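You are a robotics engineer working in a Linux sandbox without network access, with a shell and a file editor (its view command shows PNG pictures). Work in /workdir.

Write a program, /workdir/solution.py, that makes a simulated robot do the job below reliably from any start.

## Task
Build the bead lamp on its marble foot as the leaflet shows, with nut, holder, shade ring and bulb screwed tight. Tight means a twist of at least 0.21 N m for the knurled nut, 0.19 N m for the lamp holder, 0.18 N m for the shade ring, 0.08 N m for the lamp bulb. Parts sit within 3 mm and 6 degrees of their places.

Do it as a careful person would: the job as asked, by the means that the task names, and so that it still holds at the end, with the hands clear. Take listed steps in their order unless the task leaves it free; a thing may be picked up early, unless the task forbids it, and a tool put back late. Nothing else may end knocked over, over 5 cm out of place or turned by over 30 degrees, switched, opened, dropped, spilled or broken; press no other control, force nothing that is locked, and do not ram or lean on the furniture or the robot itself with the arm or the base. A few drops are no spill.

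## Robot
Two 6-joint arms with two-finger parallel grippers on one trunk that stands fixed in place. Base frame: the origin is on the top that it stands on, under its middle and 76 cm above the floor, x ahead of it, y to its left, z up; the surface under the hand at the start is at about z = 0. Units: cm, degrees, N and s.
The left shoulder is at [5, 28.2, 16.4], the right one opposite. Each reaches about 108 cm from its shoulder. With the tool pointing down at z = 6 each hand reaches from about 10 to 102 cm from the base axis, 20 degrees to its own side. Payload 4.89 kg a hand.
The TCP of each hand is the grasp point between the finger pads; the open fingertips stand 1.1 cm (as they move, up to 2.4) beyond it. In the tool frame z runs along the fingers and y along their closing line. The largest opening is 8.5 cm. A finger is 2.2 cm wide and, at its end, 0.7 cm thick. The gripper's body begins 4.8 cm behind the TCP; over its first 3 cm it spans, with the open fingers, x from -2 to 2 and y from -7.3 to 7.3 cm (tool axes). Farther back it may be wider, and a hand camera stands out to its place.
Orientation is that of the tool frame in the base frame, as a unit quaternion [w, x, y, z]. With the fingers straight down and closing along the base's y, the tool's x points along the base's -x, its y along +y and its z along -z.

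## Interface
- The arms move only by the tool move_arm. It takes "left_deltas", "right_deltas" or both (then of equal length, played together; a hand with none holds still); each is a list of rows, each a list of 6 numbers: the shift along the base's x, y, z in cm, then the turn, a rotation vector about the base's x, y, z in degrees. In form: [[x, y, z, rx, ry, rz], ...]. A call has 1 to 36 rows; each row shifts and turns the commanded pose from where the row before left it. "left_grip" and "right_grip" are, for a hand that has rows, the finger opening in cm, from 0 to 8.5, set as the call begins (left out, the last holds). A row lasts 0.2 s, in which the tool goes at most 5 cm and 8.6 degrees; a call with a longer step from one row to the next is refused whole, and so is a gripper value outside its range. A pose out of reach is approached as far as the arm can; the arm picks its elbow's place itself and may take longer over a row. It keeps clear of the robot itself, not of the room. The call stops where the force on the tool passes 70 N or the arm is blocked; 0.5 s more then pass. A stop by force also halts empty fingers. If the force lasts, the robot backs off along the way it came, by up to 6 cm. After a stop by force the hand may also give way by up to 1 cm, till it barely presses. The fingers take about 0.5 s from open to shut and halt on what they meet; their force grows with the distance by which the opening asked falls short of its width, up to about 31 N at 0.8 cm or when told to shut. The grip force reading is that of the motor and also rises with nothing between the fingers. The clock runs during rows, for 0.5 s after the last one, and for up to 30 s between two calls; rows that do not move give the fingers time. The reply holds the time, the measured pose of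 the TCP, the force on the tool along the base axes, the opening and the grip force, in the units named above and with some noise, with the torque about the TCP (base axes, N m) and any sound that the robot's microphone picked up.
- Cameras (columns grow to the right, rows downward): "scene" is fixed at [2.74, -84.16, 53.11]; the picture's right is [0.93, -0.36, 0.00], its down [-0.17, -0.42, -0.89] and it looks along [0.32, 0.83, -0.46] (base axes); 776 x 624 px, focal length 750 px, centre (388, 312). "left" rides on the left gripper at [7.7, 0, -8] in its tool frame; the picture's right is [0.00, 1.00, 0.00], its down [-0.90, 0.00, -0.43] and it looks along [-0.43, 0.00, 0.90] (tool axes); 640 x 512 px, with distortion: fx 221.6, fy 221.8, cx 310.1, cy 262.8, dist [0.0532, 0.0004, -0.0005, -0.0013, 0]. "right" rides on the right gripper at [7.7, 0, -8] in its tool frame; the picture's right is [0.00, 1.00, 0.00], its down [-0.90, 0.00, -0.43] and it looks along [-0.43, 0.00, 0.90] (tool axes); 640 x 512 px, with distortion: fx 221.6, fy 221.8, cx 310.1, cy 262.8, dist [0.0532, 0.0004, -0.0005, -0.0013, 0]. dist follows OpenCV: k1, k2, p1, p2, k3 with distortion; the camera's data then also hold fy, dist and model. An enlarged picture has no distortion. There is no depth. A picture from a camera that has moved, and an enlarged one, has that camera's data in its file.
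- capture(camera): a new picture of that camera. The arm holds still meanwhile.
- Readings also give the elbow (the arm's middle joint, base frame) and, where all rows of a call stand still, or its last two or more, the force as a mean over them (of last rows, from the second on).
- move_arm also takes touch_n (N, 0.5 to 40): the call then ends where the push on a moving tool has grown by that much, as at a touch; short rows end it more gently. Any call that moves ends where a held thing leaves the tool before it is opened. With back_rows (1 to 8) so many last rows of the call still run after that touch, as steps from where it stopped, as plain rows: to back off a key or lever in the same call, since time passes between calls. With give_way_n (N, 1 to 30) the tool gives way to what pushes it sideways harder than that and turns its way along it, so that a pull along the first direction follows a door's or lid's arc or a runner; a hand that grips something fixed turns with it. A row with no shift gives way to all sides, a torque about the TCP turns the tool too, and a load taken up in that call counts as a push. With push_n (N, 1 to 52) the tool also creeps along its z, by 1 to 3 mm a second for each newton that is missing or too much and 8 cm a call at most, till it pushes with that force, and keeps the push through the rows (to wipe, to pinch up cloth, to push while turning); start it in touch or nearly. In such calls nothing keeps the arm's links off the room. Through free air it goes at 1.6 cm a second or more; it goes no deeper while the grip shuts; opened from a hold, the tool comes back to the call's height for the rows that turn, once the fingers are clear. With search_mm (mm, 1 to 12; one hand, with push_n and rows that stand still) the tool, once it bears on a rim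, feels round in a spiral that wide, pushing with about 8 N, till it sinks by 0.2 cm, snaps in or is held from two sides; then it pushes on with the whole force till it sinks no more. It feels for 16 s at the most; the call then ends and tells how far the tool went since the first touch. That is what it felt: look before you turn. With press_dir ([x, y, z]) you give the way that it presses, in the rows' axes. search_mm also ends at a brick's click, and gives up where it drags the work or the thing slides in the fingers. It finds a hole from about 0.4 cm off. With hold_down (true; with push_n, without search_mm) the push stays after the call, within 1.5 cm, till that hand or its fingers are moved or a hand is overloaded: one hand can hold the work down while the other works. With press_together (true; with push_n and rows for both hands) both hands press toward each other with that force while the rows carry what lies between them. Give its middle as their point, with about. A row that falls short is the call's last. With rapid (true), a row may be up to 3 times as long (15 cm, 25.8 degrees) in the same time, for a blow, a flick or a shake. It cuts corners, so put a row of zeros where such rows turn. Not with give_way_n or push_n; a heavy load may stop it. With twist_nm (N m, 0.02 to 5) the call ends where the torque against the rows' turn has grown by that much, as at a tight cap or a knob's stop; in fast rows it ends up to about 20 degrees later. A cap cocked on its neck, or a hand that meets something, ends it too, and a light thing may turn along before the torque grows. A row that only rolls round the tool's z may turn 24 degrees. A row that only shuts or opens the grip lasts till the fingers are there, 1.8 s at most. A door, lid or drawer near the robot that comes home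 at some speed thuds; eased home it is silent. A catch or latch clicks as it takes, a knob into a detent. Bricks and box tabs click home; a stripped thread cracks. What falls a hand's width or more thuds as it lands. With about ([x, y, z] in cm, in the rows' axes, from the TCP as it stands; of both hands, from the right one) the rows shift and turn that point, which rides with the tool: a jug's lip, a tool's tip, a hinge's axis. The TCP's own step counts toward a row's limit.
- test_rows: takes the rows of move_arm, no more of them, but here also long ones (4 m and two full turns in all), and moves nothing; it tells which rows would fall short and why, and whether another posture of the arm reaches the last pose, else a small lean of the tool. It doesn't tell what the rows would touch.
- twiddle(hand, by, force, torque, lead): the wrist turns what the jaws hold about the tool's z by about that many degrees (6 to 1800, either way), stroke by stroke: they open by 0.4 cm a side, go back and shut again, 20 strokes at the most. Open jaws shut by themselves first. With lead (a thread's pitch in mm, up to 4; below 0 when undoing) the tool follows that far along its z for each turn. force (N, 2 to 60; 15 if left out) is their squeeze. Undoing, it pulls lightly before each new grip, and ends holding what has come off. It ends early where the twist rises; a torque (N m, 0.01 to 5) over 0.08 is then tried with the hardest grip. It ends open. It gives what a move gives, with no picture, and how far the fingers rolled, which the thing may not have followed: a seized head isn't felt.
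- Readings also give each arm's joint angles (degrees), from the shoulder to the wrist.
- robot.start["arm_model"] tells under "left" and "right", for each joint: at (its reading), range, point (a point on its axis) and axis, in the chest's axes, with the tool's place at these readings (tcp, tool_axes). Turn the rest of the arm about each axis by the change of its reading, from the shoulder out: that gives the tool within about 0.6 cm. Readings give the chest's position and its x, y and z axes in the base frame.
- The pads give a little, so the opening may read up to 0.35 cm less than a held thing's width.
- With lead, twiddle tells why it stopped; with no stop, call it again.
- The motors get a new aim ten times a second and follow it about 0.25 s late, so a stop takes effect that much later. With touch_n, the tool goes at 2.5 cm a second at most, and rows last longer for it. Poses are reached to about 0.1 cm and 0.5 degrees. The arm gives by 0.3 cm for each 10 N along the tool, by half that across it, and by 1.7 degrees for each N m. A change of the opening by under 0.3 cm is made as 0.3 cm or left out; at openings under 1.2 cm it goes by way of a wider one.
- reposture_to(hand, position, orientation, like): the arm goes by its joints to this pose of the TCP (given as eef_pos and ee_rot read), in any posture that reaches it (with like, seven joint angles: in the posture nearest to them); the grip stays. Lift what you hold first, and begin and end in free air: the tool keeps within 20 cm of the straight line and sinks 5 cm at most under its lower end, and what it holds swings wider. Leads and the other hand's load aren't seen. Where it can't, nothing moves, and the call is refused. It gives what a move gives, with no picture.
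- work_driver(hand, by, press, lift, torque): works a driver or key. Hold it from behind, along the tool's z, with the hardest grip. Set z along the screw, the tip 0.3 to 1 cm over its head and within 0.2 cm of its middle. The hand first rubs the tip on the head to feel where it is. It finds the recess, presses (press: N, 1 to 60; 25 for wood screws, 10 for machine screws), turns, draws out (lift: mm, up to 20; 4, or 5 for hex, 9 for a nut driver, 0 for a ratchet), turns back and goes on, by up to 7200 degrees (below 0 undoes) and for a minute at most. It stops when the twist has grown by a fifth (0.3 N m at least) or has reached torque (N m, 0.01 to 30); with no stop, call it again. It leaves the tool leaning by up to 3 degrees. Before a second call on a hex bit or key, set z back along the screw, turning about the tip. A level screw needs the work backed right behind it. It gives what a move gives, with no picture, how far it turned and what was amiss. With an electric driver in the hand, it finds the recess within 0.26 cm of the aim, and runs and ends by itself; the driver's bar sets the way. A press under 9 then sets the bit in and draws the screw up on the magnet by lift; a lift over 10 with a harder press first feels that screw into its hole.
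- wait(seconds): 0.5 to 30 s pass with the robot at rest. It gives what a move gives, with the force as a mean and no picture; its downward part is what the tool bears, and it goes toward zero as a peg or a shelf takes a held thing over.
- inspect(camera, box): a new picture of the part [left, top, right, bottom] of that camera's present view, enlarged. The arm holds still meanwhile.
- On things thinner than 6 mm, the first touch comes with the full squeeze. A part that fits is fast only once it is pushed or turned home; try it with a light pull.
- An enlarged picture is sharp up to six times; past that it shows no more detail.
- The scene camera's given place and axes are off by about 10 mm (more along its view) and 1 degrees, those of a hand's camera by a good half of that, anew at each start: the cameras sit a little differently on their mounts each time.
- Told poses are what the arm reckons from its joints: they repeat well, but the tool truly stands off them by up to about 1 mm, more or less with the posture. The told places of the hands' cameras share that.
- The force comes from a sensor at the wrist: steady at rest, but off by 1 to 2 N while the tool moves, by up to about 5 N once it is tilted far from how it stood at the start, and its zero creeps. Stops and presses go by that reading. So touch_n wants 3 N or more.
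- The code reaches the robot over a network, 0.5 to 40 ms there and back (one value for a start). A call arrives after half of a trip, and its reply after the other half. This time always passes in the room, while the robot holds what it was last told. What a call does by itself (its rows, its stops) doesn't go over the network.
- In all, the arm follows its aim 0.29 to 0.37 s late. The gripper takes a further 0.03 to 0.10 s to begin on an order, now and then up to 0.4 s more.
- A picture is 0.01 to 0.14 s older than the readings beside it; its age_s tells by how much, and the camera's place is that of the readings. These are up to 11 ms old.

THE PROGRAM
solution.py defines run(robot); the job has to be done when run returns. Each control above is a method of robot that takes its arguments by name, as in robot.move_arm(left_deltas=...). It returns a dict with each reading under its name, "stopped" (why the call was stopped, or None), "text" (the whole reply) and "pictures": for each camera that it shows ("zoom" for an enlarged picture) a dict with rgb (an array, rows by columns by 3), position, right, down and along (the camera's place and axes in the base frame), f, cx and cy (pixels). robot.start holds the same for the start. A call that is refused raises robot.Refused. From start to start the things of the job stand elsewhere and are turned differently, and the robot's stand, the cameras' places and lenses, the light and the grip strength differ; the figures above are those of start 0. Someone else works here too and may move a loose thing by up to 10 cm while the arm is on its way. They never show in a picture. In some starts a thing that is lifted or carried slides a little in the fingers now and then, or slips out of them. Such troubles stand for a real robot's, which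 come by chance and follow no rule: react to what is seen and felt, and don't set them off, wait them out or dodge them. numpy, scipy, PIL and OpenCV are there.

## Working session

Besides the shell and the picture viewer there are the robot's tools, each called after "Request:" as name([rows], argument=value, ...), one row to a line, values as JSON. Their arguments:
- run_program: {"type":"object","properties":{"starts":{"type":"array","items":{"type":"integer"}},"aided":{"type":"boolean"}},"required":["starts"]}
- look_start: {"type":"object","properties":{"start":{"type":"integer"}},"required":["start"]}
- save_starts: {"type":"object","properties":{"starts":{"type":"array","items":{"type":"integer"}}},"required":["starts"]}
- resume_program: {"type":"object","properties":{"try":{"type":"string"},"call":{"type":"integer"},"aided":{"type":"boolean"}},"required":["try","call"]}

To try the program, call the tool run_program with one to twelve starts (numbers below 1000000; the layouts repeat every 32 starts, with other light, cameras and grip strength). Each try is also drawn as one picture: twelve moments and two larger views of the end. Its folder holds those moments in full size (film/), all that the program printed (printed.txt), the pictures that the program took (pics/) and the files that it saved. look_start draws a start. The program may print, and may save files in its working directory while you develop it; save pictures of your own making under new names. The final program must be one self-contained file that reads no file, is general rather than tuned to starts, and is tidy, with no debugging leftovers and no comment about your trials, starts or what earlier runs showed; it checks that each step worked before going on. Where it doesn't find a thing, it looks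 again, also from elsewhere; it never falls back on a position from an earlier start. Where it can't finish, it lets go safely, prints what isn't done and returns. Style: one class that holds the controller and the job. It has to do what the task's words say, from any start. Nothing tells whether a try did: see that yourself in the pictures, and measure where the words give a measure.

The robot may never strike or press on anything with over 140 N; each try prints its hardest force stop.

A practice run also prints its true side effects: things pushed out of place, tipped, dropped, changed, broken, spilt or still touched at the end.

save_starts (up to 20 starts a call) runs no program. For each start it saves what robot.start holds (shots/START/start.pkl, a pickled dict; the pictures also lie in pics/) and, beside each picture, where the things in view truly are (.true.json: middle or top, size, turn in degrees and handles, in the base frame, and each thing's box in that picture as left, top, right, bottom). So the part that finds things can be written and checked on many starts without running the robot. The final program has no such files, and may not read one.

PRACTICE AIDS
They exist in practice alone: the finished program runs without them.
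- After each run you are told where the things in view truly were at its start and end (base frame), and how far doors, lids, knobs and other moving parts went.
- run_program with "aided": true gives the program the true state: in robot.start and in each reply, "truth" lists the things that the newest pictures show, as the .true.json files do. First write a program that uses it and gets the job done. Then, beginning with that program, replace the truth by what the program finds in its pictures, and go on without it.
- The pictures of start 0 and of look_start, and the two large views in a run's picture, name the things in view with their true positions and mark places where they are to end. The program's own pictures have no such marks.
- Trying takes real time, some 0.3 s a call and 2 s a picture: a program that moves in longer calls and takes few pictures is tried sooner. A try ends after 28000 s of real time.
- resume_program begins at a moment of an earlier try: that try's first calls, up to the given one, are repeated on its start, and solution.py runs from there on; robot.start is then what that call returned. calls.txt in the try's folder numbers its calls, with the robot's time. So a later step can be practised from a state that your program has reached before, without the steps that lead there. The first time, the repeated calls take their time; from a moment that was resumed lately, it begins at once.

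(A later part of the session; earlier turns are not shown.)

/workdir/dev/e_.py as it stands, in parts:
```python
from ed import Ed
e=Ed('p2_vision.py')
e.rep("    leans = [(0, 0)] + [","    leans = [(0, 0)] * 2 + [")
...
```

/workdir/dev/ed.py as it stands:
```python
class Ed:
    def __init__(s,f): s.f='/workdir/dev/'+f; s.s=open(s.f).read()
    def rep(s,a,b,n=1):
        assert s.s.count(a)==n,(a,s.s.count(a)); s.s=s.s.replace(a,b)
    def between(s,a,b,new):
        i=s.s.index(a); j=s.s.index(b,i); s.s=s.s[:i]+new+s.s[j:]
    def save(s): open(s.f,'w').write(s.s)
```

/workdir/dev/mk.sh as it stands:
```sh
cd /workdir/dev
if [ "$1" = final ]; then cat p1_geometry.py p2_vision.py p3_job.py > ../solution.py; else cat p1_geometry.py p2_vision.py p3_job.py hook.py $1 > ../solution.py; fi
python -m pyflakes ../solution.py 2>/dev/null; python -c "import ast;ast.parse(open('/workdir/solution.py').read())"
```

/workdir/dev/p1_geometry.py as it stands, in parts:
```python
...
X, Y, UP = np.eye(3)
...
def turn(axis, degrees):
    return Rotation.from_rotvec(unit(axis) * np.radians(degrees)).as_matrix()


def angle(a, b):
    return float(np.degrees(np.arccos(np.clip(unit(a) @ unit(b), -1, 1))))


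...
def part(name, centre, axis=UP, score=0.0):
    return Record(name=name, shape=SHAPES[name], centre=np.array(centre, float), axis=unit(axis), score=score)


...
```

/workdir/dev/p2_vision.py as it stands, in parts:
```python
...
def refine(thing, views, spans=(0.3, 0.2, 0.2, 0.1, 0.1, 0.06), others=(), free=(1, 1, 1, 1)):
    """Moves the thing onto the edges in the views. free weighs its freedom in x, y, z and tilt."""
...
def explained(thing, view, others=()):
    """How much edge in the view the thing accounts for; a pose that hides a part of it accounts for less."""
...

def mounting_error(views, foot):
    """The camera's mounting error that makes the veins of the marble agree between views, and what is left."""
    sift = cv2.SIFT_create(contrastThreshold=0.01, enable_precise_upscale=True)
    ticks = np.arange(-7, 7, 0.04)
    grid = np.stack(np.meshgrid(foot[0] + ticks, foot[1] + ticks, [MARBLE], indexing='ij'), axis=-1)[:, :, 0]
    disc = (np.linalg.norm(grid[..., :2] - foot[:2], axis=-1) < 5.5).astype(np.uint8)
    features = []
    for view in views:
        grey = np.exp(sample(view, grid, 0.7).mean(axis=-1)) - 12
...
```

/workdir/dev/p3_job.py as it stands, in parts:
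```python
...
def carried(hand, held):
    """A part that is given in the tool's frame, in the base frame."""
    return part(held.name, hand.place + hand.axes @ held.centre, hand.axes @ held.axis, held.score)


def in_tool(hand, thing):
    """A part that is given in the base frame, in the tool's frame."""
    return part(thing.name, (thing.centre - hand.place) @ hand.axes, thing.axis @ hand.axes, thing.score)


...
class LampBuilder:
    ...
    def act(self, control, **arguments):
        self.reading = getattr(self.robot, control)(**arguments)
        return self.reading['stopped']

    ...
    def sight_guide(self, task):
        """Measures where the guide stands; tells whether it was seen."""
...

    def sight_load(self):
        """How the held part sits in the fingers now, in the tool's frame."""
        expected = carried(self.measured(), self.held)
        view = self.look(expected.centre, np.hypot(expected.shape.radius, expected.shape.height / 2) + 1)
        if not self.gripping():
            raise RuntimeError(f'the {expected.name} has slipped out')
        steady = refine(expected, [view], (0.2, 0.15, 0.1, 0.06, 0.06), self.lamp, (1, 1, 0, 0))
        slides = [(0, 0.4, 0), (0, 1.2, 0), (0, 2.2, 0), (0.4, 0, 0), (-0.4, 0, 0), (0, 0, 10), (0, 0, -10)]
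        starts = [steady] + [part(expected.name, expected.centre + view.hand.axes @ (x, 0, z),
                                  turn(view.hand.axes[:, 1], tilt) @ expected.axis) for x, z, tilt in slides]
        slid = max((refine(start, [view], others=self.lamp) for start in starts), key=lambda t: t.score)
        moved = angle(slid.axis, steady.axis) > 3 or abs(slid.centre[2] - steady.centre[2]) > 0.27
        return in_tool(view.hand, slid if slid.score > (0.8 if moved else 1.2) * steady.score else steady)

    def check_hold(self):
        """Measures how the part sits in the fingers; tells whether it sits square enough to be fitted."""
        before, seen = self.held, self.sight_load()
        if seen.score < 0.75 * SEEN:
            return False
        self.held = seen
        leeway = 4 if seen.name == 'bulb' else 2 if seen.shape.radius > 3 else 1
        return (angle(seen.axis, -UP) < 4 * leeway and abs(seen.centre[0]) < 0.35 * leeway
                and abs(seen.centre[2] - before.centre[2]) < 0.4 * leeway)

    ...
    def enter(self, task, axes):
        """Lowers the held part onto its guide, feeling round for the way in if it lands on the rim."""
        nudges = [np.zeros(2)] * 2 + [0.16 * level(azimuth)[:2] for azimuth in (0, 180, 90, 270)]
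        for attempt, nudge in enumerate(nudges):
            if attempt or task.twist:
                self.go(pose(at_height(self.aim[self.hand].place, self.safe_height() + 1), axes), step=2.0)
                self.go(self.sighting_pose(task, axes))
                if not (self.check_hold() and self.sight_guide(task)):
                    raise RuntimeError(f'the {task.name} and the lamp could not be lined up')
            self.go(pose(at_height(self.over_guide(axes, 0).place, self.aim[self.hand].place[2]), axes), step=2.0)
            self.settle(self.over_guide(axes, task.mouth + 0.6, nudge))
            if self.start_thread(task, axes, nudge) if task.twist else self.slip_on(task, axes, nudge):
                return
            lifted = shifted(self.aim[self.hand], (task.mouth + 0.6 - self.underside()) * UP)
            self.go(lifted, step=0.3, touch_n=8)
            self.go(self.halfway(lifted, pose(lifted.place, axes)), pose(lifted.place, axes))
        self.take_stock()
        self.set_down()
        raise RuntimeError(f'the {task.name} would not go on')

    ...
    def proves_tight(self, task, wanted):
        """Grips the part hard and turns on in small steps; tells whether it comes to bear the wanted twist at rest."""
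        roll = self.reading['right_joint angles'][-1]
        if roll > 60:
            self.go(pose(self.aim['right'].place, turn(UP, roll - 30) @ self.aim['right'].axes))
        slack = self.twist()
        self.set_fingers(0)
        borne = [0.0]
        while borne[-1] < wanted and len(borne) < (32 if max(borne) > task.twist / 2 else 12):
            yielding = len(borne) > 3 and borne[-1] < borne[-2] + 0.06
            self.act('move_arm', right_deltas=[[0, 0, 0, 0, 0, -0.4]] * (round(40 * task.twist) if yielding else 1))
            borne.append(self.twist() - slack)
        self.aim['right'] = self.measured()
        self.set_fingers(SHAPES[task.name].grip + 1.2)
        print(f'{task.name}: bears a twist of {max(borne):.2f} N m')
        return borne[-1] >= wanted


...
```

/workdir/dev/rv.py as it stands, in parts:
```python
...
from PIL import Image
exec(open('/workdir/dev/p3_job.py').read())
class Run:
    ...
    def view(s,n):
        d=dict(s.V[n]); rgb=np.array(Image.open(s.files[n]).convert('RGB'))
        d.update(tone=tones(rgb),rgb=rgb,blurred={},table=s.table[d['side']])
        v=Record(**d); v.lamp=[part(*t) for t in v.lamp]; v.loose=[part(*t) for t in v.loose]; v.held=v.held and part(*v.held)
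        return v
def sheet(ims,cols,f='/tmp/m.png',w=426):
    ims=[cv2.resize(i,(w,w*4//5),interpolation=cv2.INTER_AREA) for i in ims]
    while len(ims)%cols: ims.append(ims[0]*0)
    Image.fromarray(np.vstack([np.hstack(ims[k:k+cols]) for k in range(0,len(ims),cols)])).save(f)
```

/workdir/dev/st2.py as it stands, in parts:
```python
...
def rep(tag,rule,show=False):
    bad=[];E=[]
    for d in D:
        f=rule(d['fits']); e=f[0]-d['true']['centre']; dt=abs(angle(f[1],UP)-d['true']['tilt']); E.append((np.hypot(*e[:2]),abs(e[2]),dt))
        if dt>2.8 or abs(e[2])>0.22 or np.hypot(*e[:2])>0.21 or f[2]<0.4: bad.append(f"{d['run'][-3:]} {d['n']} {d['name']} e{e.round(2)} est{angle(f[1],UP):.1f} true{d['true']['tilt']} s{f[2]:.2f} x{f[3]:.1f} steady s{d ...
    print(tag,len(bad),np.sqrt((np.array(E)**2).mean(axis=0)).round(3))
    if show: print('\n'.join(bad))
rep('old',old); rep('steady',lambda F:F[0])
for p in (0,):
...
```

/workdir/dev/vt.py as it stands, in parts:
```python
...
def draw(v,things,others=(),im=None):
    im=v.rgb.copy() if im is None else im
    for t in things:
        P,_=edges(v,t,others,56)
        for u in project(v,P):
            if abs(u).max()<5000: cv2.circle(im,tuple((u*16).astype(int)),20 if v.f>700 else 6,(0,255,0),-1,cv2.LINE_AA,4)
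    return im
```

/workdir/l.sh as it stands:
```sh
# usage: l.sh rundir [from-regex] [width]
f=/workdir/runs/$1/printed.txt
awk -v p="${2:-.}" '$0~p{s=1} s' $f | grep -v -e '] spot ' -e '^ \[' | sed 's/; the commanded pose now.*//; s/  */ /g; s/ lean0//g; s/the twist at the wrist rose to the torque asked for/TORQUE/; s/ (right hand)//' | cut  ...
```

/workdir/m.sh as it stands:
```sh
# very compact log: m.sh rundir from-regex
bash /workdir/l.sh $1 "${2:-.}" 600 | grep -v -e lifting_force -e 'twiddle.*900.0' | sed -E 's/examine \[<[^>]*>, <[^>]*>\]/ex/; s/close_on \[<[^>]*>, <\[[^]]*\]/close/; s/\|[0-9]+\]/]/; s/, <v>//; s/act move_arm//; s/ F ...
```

```bash
cd /workdir/dev; python - <<'E'
from rv import *
R=Run('030_start72'); ims=[]
v=R.view(100); expected=carried(v.hand,v.held)
steady = refine(expected, [v], (0.2, 0.15, 0.1, 0.06, 0.06), v.lamp, (1, 1, 0, 0))
slides = [(0, 0.4, 0), (0, 1.2, 0), (0, 2.2, 0),(0,-0.4,0), (0.4, 0, 0), (-0.4, 0, 0), (0, 0, 10), (0, 0, -10)]
starts = [steady] + [part(expected.name, expected.centre + v.hand.axes @ (x, 0, z), turn(v.hand.axes[:, 1], tilt) @ expected.axis) for x, z, tilt in slides]
true=carried(v.hand,part('bulb',(0.29,-0.07,2.03),turn(Y,4)@-UP))
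fits=[steady]+[refine(s,[v],others=v.lamp) for s in starts+[true]]
for f in fits: h=in_tool(v.hand,f); print(h.centre.round(2),h.axis.round(2),round(f.score,2),round(explained(f,v,v.lamp),1))
sheet([draw(v,[max(fits[:-1],key=lambda t:t.score)]),draw(v,[true]),draw(v,[fits[-1]])],3)
E
```

```text
[ 0.17 -0.06  2.07] [-0. -0. -1.] 0.37 9.4
[ 0.22 -0.06  2.08] [-0.05 -0.   -1.  ] 0.58 11.8
[ 0.22 -0.06  2.08] [-0.05 -0.   -1.  ] 0.58 11.8
[-0.29  0.03  3.5 ] [-0.14  0.03 -0.99] 0.26 -0.2
[-0.04  0.09  4.1 ] [ 0.09  0.06 -0.99] 0.22 -1.1
[ 0.13 -0.06  1.77] [ 0.16  0.   -0.99] 0.3 2.2
[ 0.77 -0.04  1.52] [ 0.06  0.   -1.  ] 0.6 12.0
[-0.05 -0.06  2.07] [ 0.17 -0.   -0.99] 0.55 10.7
[ 0.21 -0.06  2.09] [-0.05 -0.   -1.  ] 0.58 11.8
[-0.05 -0.06  2.07] [ 0.17 -0.   -0.99] 0.55 10.7
[ 0.22 -0.06  2.08] [-0.05 -0.   -1.  ] 0.58 11.8
```

```bash
cd /workdir/dev; cat > /tmp/e.py <<'E'
import sys; sys.path.insert(0,'/workdir/dev')
from ed import Ed
e=Ed('p3_job.py')
e.rep("""        steady = refine(expected, [view], (0.2, 0.15, 0.1, 0.06, 0.06), self.lamp, (1, 1, 0, 0))
        slides = [(0, 0.4, 0), (0, 1.2, 0), (0, 2.2, 0), (0.4, 0, 0), (-0.4, 0, 0), (0, 0, 10), (0, 0, -10)]
        starts = [steady] + [part(expected.name, expected.centre + view.hand.axes @ (x, 0, z),
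                                  turn(view.hand.axes[:, 1], tilt) @ expected.axis) for x, z, tilt in slides]
        slid = max((refine(start, [view], others=self.lamp) for start in starts), key=lambda t: t.score)
        moved = angle(slid.axis, steady.axis) > 3 or abs(slid.centre[2] - steady.centre[2]) > 0.27
        return in_tool(view.hand, slid if slid.score > (0.8 if moved else 1.2) * steady.score else steady)
""","""        return in_tool(view.hand, held_fit(expected, view, self.lamp))
""")
e.save()
e=Ed('p2_vision.py')
e.rep("""def mounting_error(""","""def held_fit(expected, view, others=()):
    \"\"\"The pose of a part in the fingers: about as expected, unless a slide explains the view clearly better.\"\"\"
    def merit(thing):
        doubt = 0.1 * np.linalg.norm(thing.centre - steady.centre) + (0 if thing is steady else 0.1)
        return explained(thing, view, others) / (1 + doubt)

    steady = refine(expected, [view], (0.2, 0.15, 0.1, 0.06, 0.06), others, (1, 1, 0, 0))
    slides = [(0, z, 0) for z in (-0.4, 0.4, 1.2, 2.2, 3.0)] + [(0.4, 0, 0), (-0.4, 0, 0), (0, 0, 10), (0, 0, -10)]
    starts = [steady] + [part(expected.name, expected.centre + view.hand.axes @ (x, 0, z),
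                              turn(view.hand.axes[:, 1], tilt) @ expected.axis) for x, z, tilt in slides]
    return max([steady] + [refine(start, [view], others=others) for start in starts], key=merit)


def mounting_error(""")
e.save()
E
python /tmp/e.py; cat >> st2.py <<'E'
def nw(F): return max(F,key=lambda f:f[3]/(1+0.1*np.linalg.norm(f[0]-F[0][0])+(0 if f is F[0] else 0.1)))
rep('final',nw,True)
import collections
S=collections.defaultdict(list)
for d in D: S[d['name']].append(round(nw(d['fits'])[2],2))
for k,v in S.items(): print(k,sorted(v)[:4])
E
python st2.py | tail -20
```

```text
155 62 red bead e[-0.21  0.02  0.05] est0.3 true0 s0.51 x18.1 steady s0.51 x18.1 best x18.3
final 6 [0.14 0.23 0.93]
154 109 lid e[-0.08 -0.05  0.22] est0.2 true0 s0.67 x34.8 steady s0.67 x34.8 best x34.8
143 29 oak bead e[ 0.22 -0.06 -0.02] est0.4 true1 s0.67 x29.2 steady s0.67 x29.2 best x29.2
143 77 nut e[0.22 1.93 4.53] est16.5 true0 s0.18 x1.2 steady s0.13 x-2.9 best x1.2
146 71 nut e[-0.03 -0.31  0.32] est0.1 true1 s0.76 x20.7 steady s0.76 x20.7 best x22.1
155 48 teal bead e[-0.22 -0.06 -0.03] est0.2 true0 s0.49 x21.9 steady s0.49 x21.9 best x21.9
155 62 red bead e[-0.21  0.02  0.05] est0.3 true0 s0.51 x18.1 steady s0.51 x18.1 best x18.3
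collar [0.53, 0.54, 0.56, 0.56]
oak bead [0.58, 0.6, 0.61, 0.61]
spacer [0.62, 0.63, 0.64, 0.64]
teal bead [0.42, 0.42, 0.42, 0.43]
red bead [0.5, 0.51, 0.53, 0.53]
nut [0.18, 0.69, 0.71, 0.71]
holder [0.44, 0.44, 0.45, 0.45]
dish [0.52, 0.52, 0.52, 0.54]
ring [0.62, 0.63, 0.64, 0.65]
bulb [0.44, 0.48, 0.51, 0.51]
shade [0.5, 0.59, 0.6, 0.61]
lid [0.52, 0.55, 0.56, 0.56]
```

```bash
cd /workdir/dev; python - <<'E'
src=open('st2.py').read().split("rep('old'")[0]; exec(src)
def mk(a,b,c):
    def nw(F):
        def m(f):
            dist=np.linalg.norm(f[0]-F[0][0]); t=angle(f[1],F[0][1])
            return f[3]/(1+a*dist+c*t+(b if 0<dist<0.25 else 0))
        return max(F,key=m)
    return nw
for a in (0.03,0.06,0.1):
  for b in (0,0.05,0.1):
    for c in (0,0.005,0.01): rep((a,b,c),mk(a,b,c))
rep('x',mk(0.06,0.05,0.005),True)
rep('x',mk(0.06,0.0,0.01),True)
E
```

```text
(0.03, 0, 0) 11 [0.14 0.23 1.2 ]
(0.03, 0, 0.005) 9 [0.14 0.23 1.14]
(0.03, 0, 0.01) 8 [0.14 0.23 1.06]
(0.03, 0.05, 0) 9 [0.14 0.23 0.96]
(0.03, 0.05, 0.005) 9 [0.14 0.23 0.95]
(0.03, 0.05, 0.01) 8 [0.14 0.23 0.93]
(0.03, 0.1, 0) 9 [0.14 0.23 0.95]
(0.03, 0.1, 0.005) 8 [0.14 0.23 0.94]
(0.03, 0.1, 0.01) 8 [0.14 0.23 0.94]
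(0.06, 0, 0) 10 [0.14 0.23 1.19]
(0.06, 0, 0.005) 9 [0.14 0.23 1.12]
(0.06, 0, 0.01) 8 [0.14 0.23 1.04]
(0.06, 0.05, 0) 9 [0.14 0.23 0.95]
(0.06, 0.05, 0.005) 9 [0.14 0.23 0.95]
(0.06, 0.05, 0.01) 8 [0.14 0.23 0.93]
(0.06, 0.1, 0) 9 [0.14 0.23 0.95]
(0.06, 0.1, 0.005) 8 [0.14 0.23 0.94]
(0.06, 0.1, 0.01) 8 [0.14 0.23 0.94]
(0.1, 0, 0) 10 [0.14 0.23 1.17]
(0.1, 0, 0.005) 9 [0.14 0.23 1.09]
(0.1, 0, 0.01) 8 [0.14 0.23 1.02]
(0.1, 0.05, 0) 8 [0.14 0.23 0.95]
(0.1, 0.05, 0.005) 8 [0.14 0.23 0.95]
(0.1, 0.05, 0.01) 7 [0.14 0.23 0.94]
(0.1, 0.1, 0) 9 [0.14 0.23 0.96]
(0.1, 0.1, 0.005) 8 [0.14 0.23 0.94]
(0.1, 0.1, 0.01) 8 [0.14 0.23 0.94]
x 9 [0.14 0.23 0.95]
132 124 lid e[ 0.15 -0.16  0.02] est1.7 true0 s0.60 x30.4 steady s0.56 x28.5 best x30.4
154 109 lid e[-0.08 -0.05  0.22] est0.2 true0 s0.67 x34.8 steady s0.67 x34.8 best x34.8
t72 62 red bead e[-0.11 -0.1   0.24] est1.9 true0 s0.52 x18.3 steady s0.57 x17.0 best x18.3
t72 100 bulb e[ 0.09 -0.64  0.56] est3.3 true4 s0.60 x12.0 steady s0.37 x9.4 best x12.0
143 29 oak bead e[ 0.22 -0.06 -0.02] est0.4 true1 s0.67 x29.2 steady s0.67 x29.2 best x29.2
143 77 nut e[0.22 1.93 4.53] est16.5 true0 s0.18 x1.2 steady s0.13 x-2.9 best x1.2
146 65 red bead e[-0.1   0.05  0.22] est1.6 true0 s0.54 x19.7 steady s0.59 x18.0 best x19.7
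155 48 teal bead e[-0.22 -0.06 -0.03] est0.2 true0 s0.49 x21.9 steady s0.49 x21.9 best x21.9
155 62 red bead e[-0.21  0.02  0.05] est0.3 true0 s0.51 x18.1 steady s0.51 x18.1 best x18.3
x 8 [0.14 0.23 1.04]
132 124 lid e[ 0.15 -0.16  0.02] est1.7 true0 s0.60 x30.4 steady s0.56 x28.5 best x30.4
154 109 lid e[-0.08 -0.05  0.22] est0.2 true0 s0.67 x34.8 steady s0.67 x34.8 best x34.8
t72 62 red bead e[-0.11 -0.1   0.24] est1.9 true0 s0.52 x18.3 steady s0.57 x17.0 best x18.3
143 29 oak bead e[ 0.22 -0.06 -0.02] est0.4 true1 s0.67 x29.2 steady s0.67 x29.2 best x29.2
143 77 nut e[0.22 1.93 4.53] est16.5 true0 s0.18 x1.2 steady s0.13 x-2.9 best x1.2
146 65 red bead e[-0.1   0.05  0.22] est1.6 true0 s0.54 x19.7 steady s0.59 x18.0 best x19.7
155 48 teal bead e[-0.22 -0.06 -0.03] est0.2 true0 s0.49 x21.9 steady s0.49 x21.9 best x21.9
155 62 red bead e[-0.21  0.02  0.05] est0.3 true0 s0.51 x18.1 steady s0.51 x18.1 best x18.3
```

```bash
cd /workdir/dev; cat > /tmp/e.py <<'E'
import sys; sys.path.insert(0,'/workdir/dev')
from ed import Ed
e=Ed('p3_job.py')
e.rep("held_fit(expected, view, self.lamp))","held_fit(expected, view, self.lamp, suspect))")
e.rep("def sight_load(self):","def sight_load(self, suspect=False):")
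e.rep("def check_hold(self):","def check_hold(self, suspect=False):")
e.rep("before, seen = self.held, self.sight_load()","before, seen = self.held, self.sight_load(suspect)")
e.rep("if not (self.check_hold() and self.sight_guide(task)):","if not (self.check_hold(suspect=attempt > 0) and self.sight_guide(task)):")
e.save()
e=Ed('p2_vision.py')
e.rep("""def held_fit(expected, view, others=()):
    \"\"\"The pose of a part in the fingers: about as expected, unless a slide explains the view clearly better.\"\"\"
""","""def held_fit(expected, view, others, suspect):
    \"\"\"The pose of a part in the fingers. A slide has to explain the view clearly better, unless one is suspected.\"\"\"
""")
e.rep("(0 if thing is steady else 0.1)","(0 if suspect or thing is steady else 0.1)")
e.save()
E
python /tmp/e.py; bash mk.sh; awk 'length>120' p?_*[a-z].py | head; cd ..; for s in 149 155; do bash m.sh 031_start$s . 150 | grep -B5 -A7 'slip_on.*False'; echo; done; bash m.sh 031_start132 'start_thread .ring' 200 | head -6
```

```text
[159] ex -> [<oak bead [ 26.54 -24.2 2.1 ] t0.0 s0.71>] d[-0.06 0.1 0. ] t0
[168] close yaw-15>] -> True right o5.55 <oak bead [-0.02 0. 0.85] t0.3 s0.71>
[174] load <oak bead [ 0.06 -0.01 0.85] t0.3 s0.65> d[-0.19 0.03 0.01] t0
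[174] guide True [34.08 -2.69] d[-0.12 0.01 -0.05] t0
[182]  right [34.18, -2.66, 15.06]: touch
[182] slip_on [oak bead] -> False 12.91
[187] load <oak bead [0.04 0.02 0.85] t0.3 s0.64> d[-0.15 0.01 0.02] t0
[187] guide True [34.07 -2.67] d[-0.13 0.03 -0.05] t0
[198] slip_on [oak bead] -> True 6.55
[206] in_place [oak bead] -> True <oak bead [34.14 -2.62 4.15] t0.4 s0.69> d[-0.06 0.08 -0.05] t0
oak bead: done
[212] ex -> [<spacer [22.99 12.28 1.25] t0.0 s0.76>] d[-0.01 -0.02 -0.05] t0
[219] close yaw45>] -> True right o2.37 <spacer [0.04 0. 2.16] t0.0 s0.76>

[130] ex -> [<collar [38.6 -5.61 1.35] t0.0 s0.73>] d[-0.1 -0.01 -0.05] t0
[140] close yaw15>] -> True right o4.14 <collar [-0.01 0. 1.85] t0.4 s0.73>
[145] load <collar [ 0.03 -0.02 1.85] t0.4 s0.69> d[-0.14 -0.02 -0.04] t0
[145] guide True [31.71 4.63] d[-0.19 0.03 -0.05] t0
[150]  right [31.81, 4.72, 15.33]: touch
[150] slip_on [collar] -> False 12.93
[155] load <collar [ 0.03 -0.04 1.85] t0.4 s0.69> d[-0.18 -0.06 -0.04] t0
[155] guide True [31.7 4.6] d[-0.2 0. -0.05] t0
[166] slip_on [collar] -> True 6.22
[173] in_place [collar] -> True <collar [31.78 4.65 2.3 ] t0.9 s0.70> d[-0.12 -0.05 -0.1 ] t0
collar: done
[178] ex -> [<oak bead [ 22.85 -14.85 2.1 ] t0.0 s0.59>] d[-0.05 -0.05 0. ] t0
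[187] close yaw45>] -> True right o5.44 <oak bead [-0.01 0. 0.88] t0.2 s0.59>

[1050] start_thread [ring] -> True 14.38
[1125] act twiddle right [31.92, -4.86, 16.71] F [-1.2, 0.8, 0.5] Mz -0.01 o 5.88 fingers rolled: 845.0 strokes: 7 stopped: TORQUE
-0.01 -0.05 0.12 0.23 0.19 0.22 0.22 0.41 ring: bears a twist of 0.43 N m
[1172] in_place [ring] -> True <ring [31.88 -4.93 14.7 ] t1.0 s0.78> d[-0.02 -0.13 -0. ] t0
ring: done
[1185] ex -> [<bulb [ 29.18 -15.26 3.6 ] t0.0 s0.82>] d[-0.02 0.04 -0. ] t0
```

```bash
cd /workdir/dev; cat > /tmp/e.py <<'E'
import sys; sys.path.insert(0,'/workdir/dev')
from ed import Ed
e=Ed('p3_job.py')
e.rep("        borne = [0.0]\n","        borne, rows = [0.0], 1\n")
e.rep("""            self.act('move_arm', right_deltas=[[0, 0, 0, 0, 0, -0.4]] * (round(40 * task.twist) if yielding else 1))
""","""            rows = min(3 * rows, round(40 * task.twist)) if yielding else 1
            self.act('move_arm', right_deltas=[[0, 0, 0, 0, 0, -0.4]] * rows)
""")
e.save()
E
python /tmp/e.py; bash mk.sh
```

```text
(no output)
```

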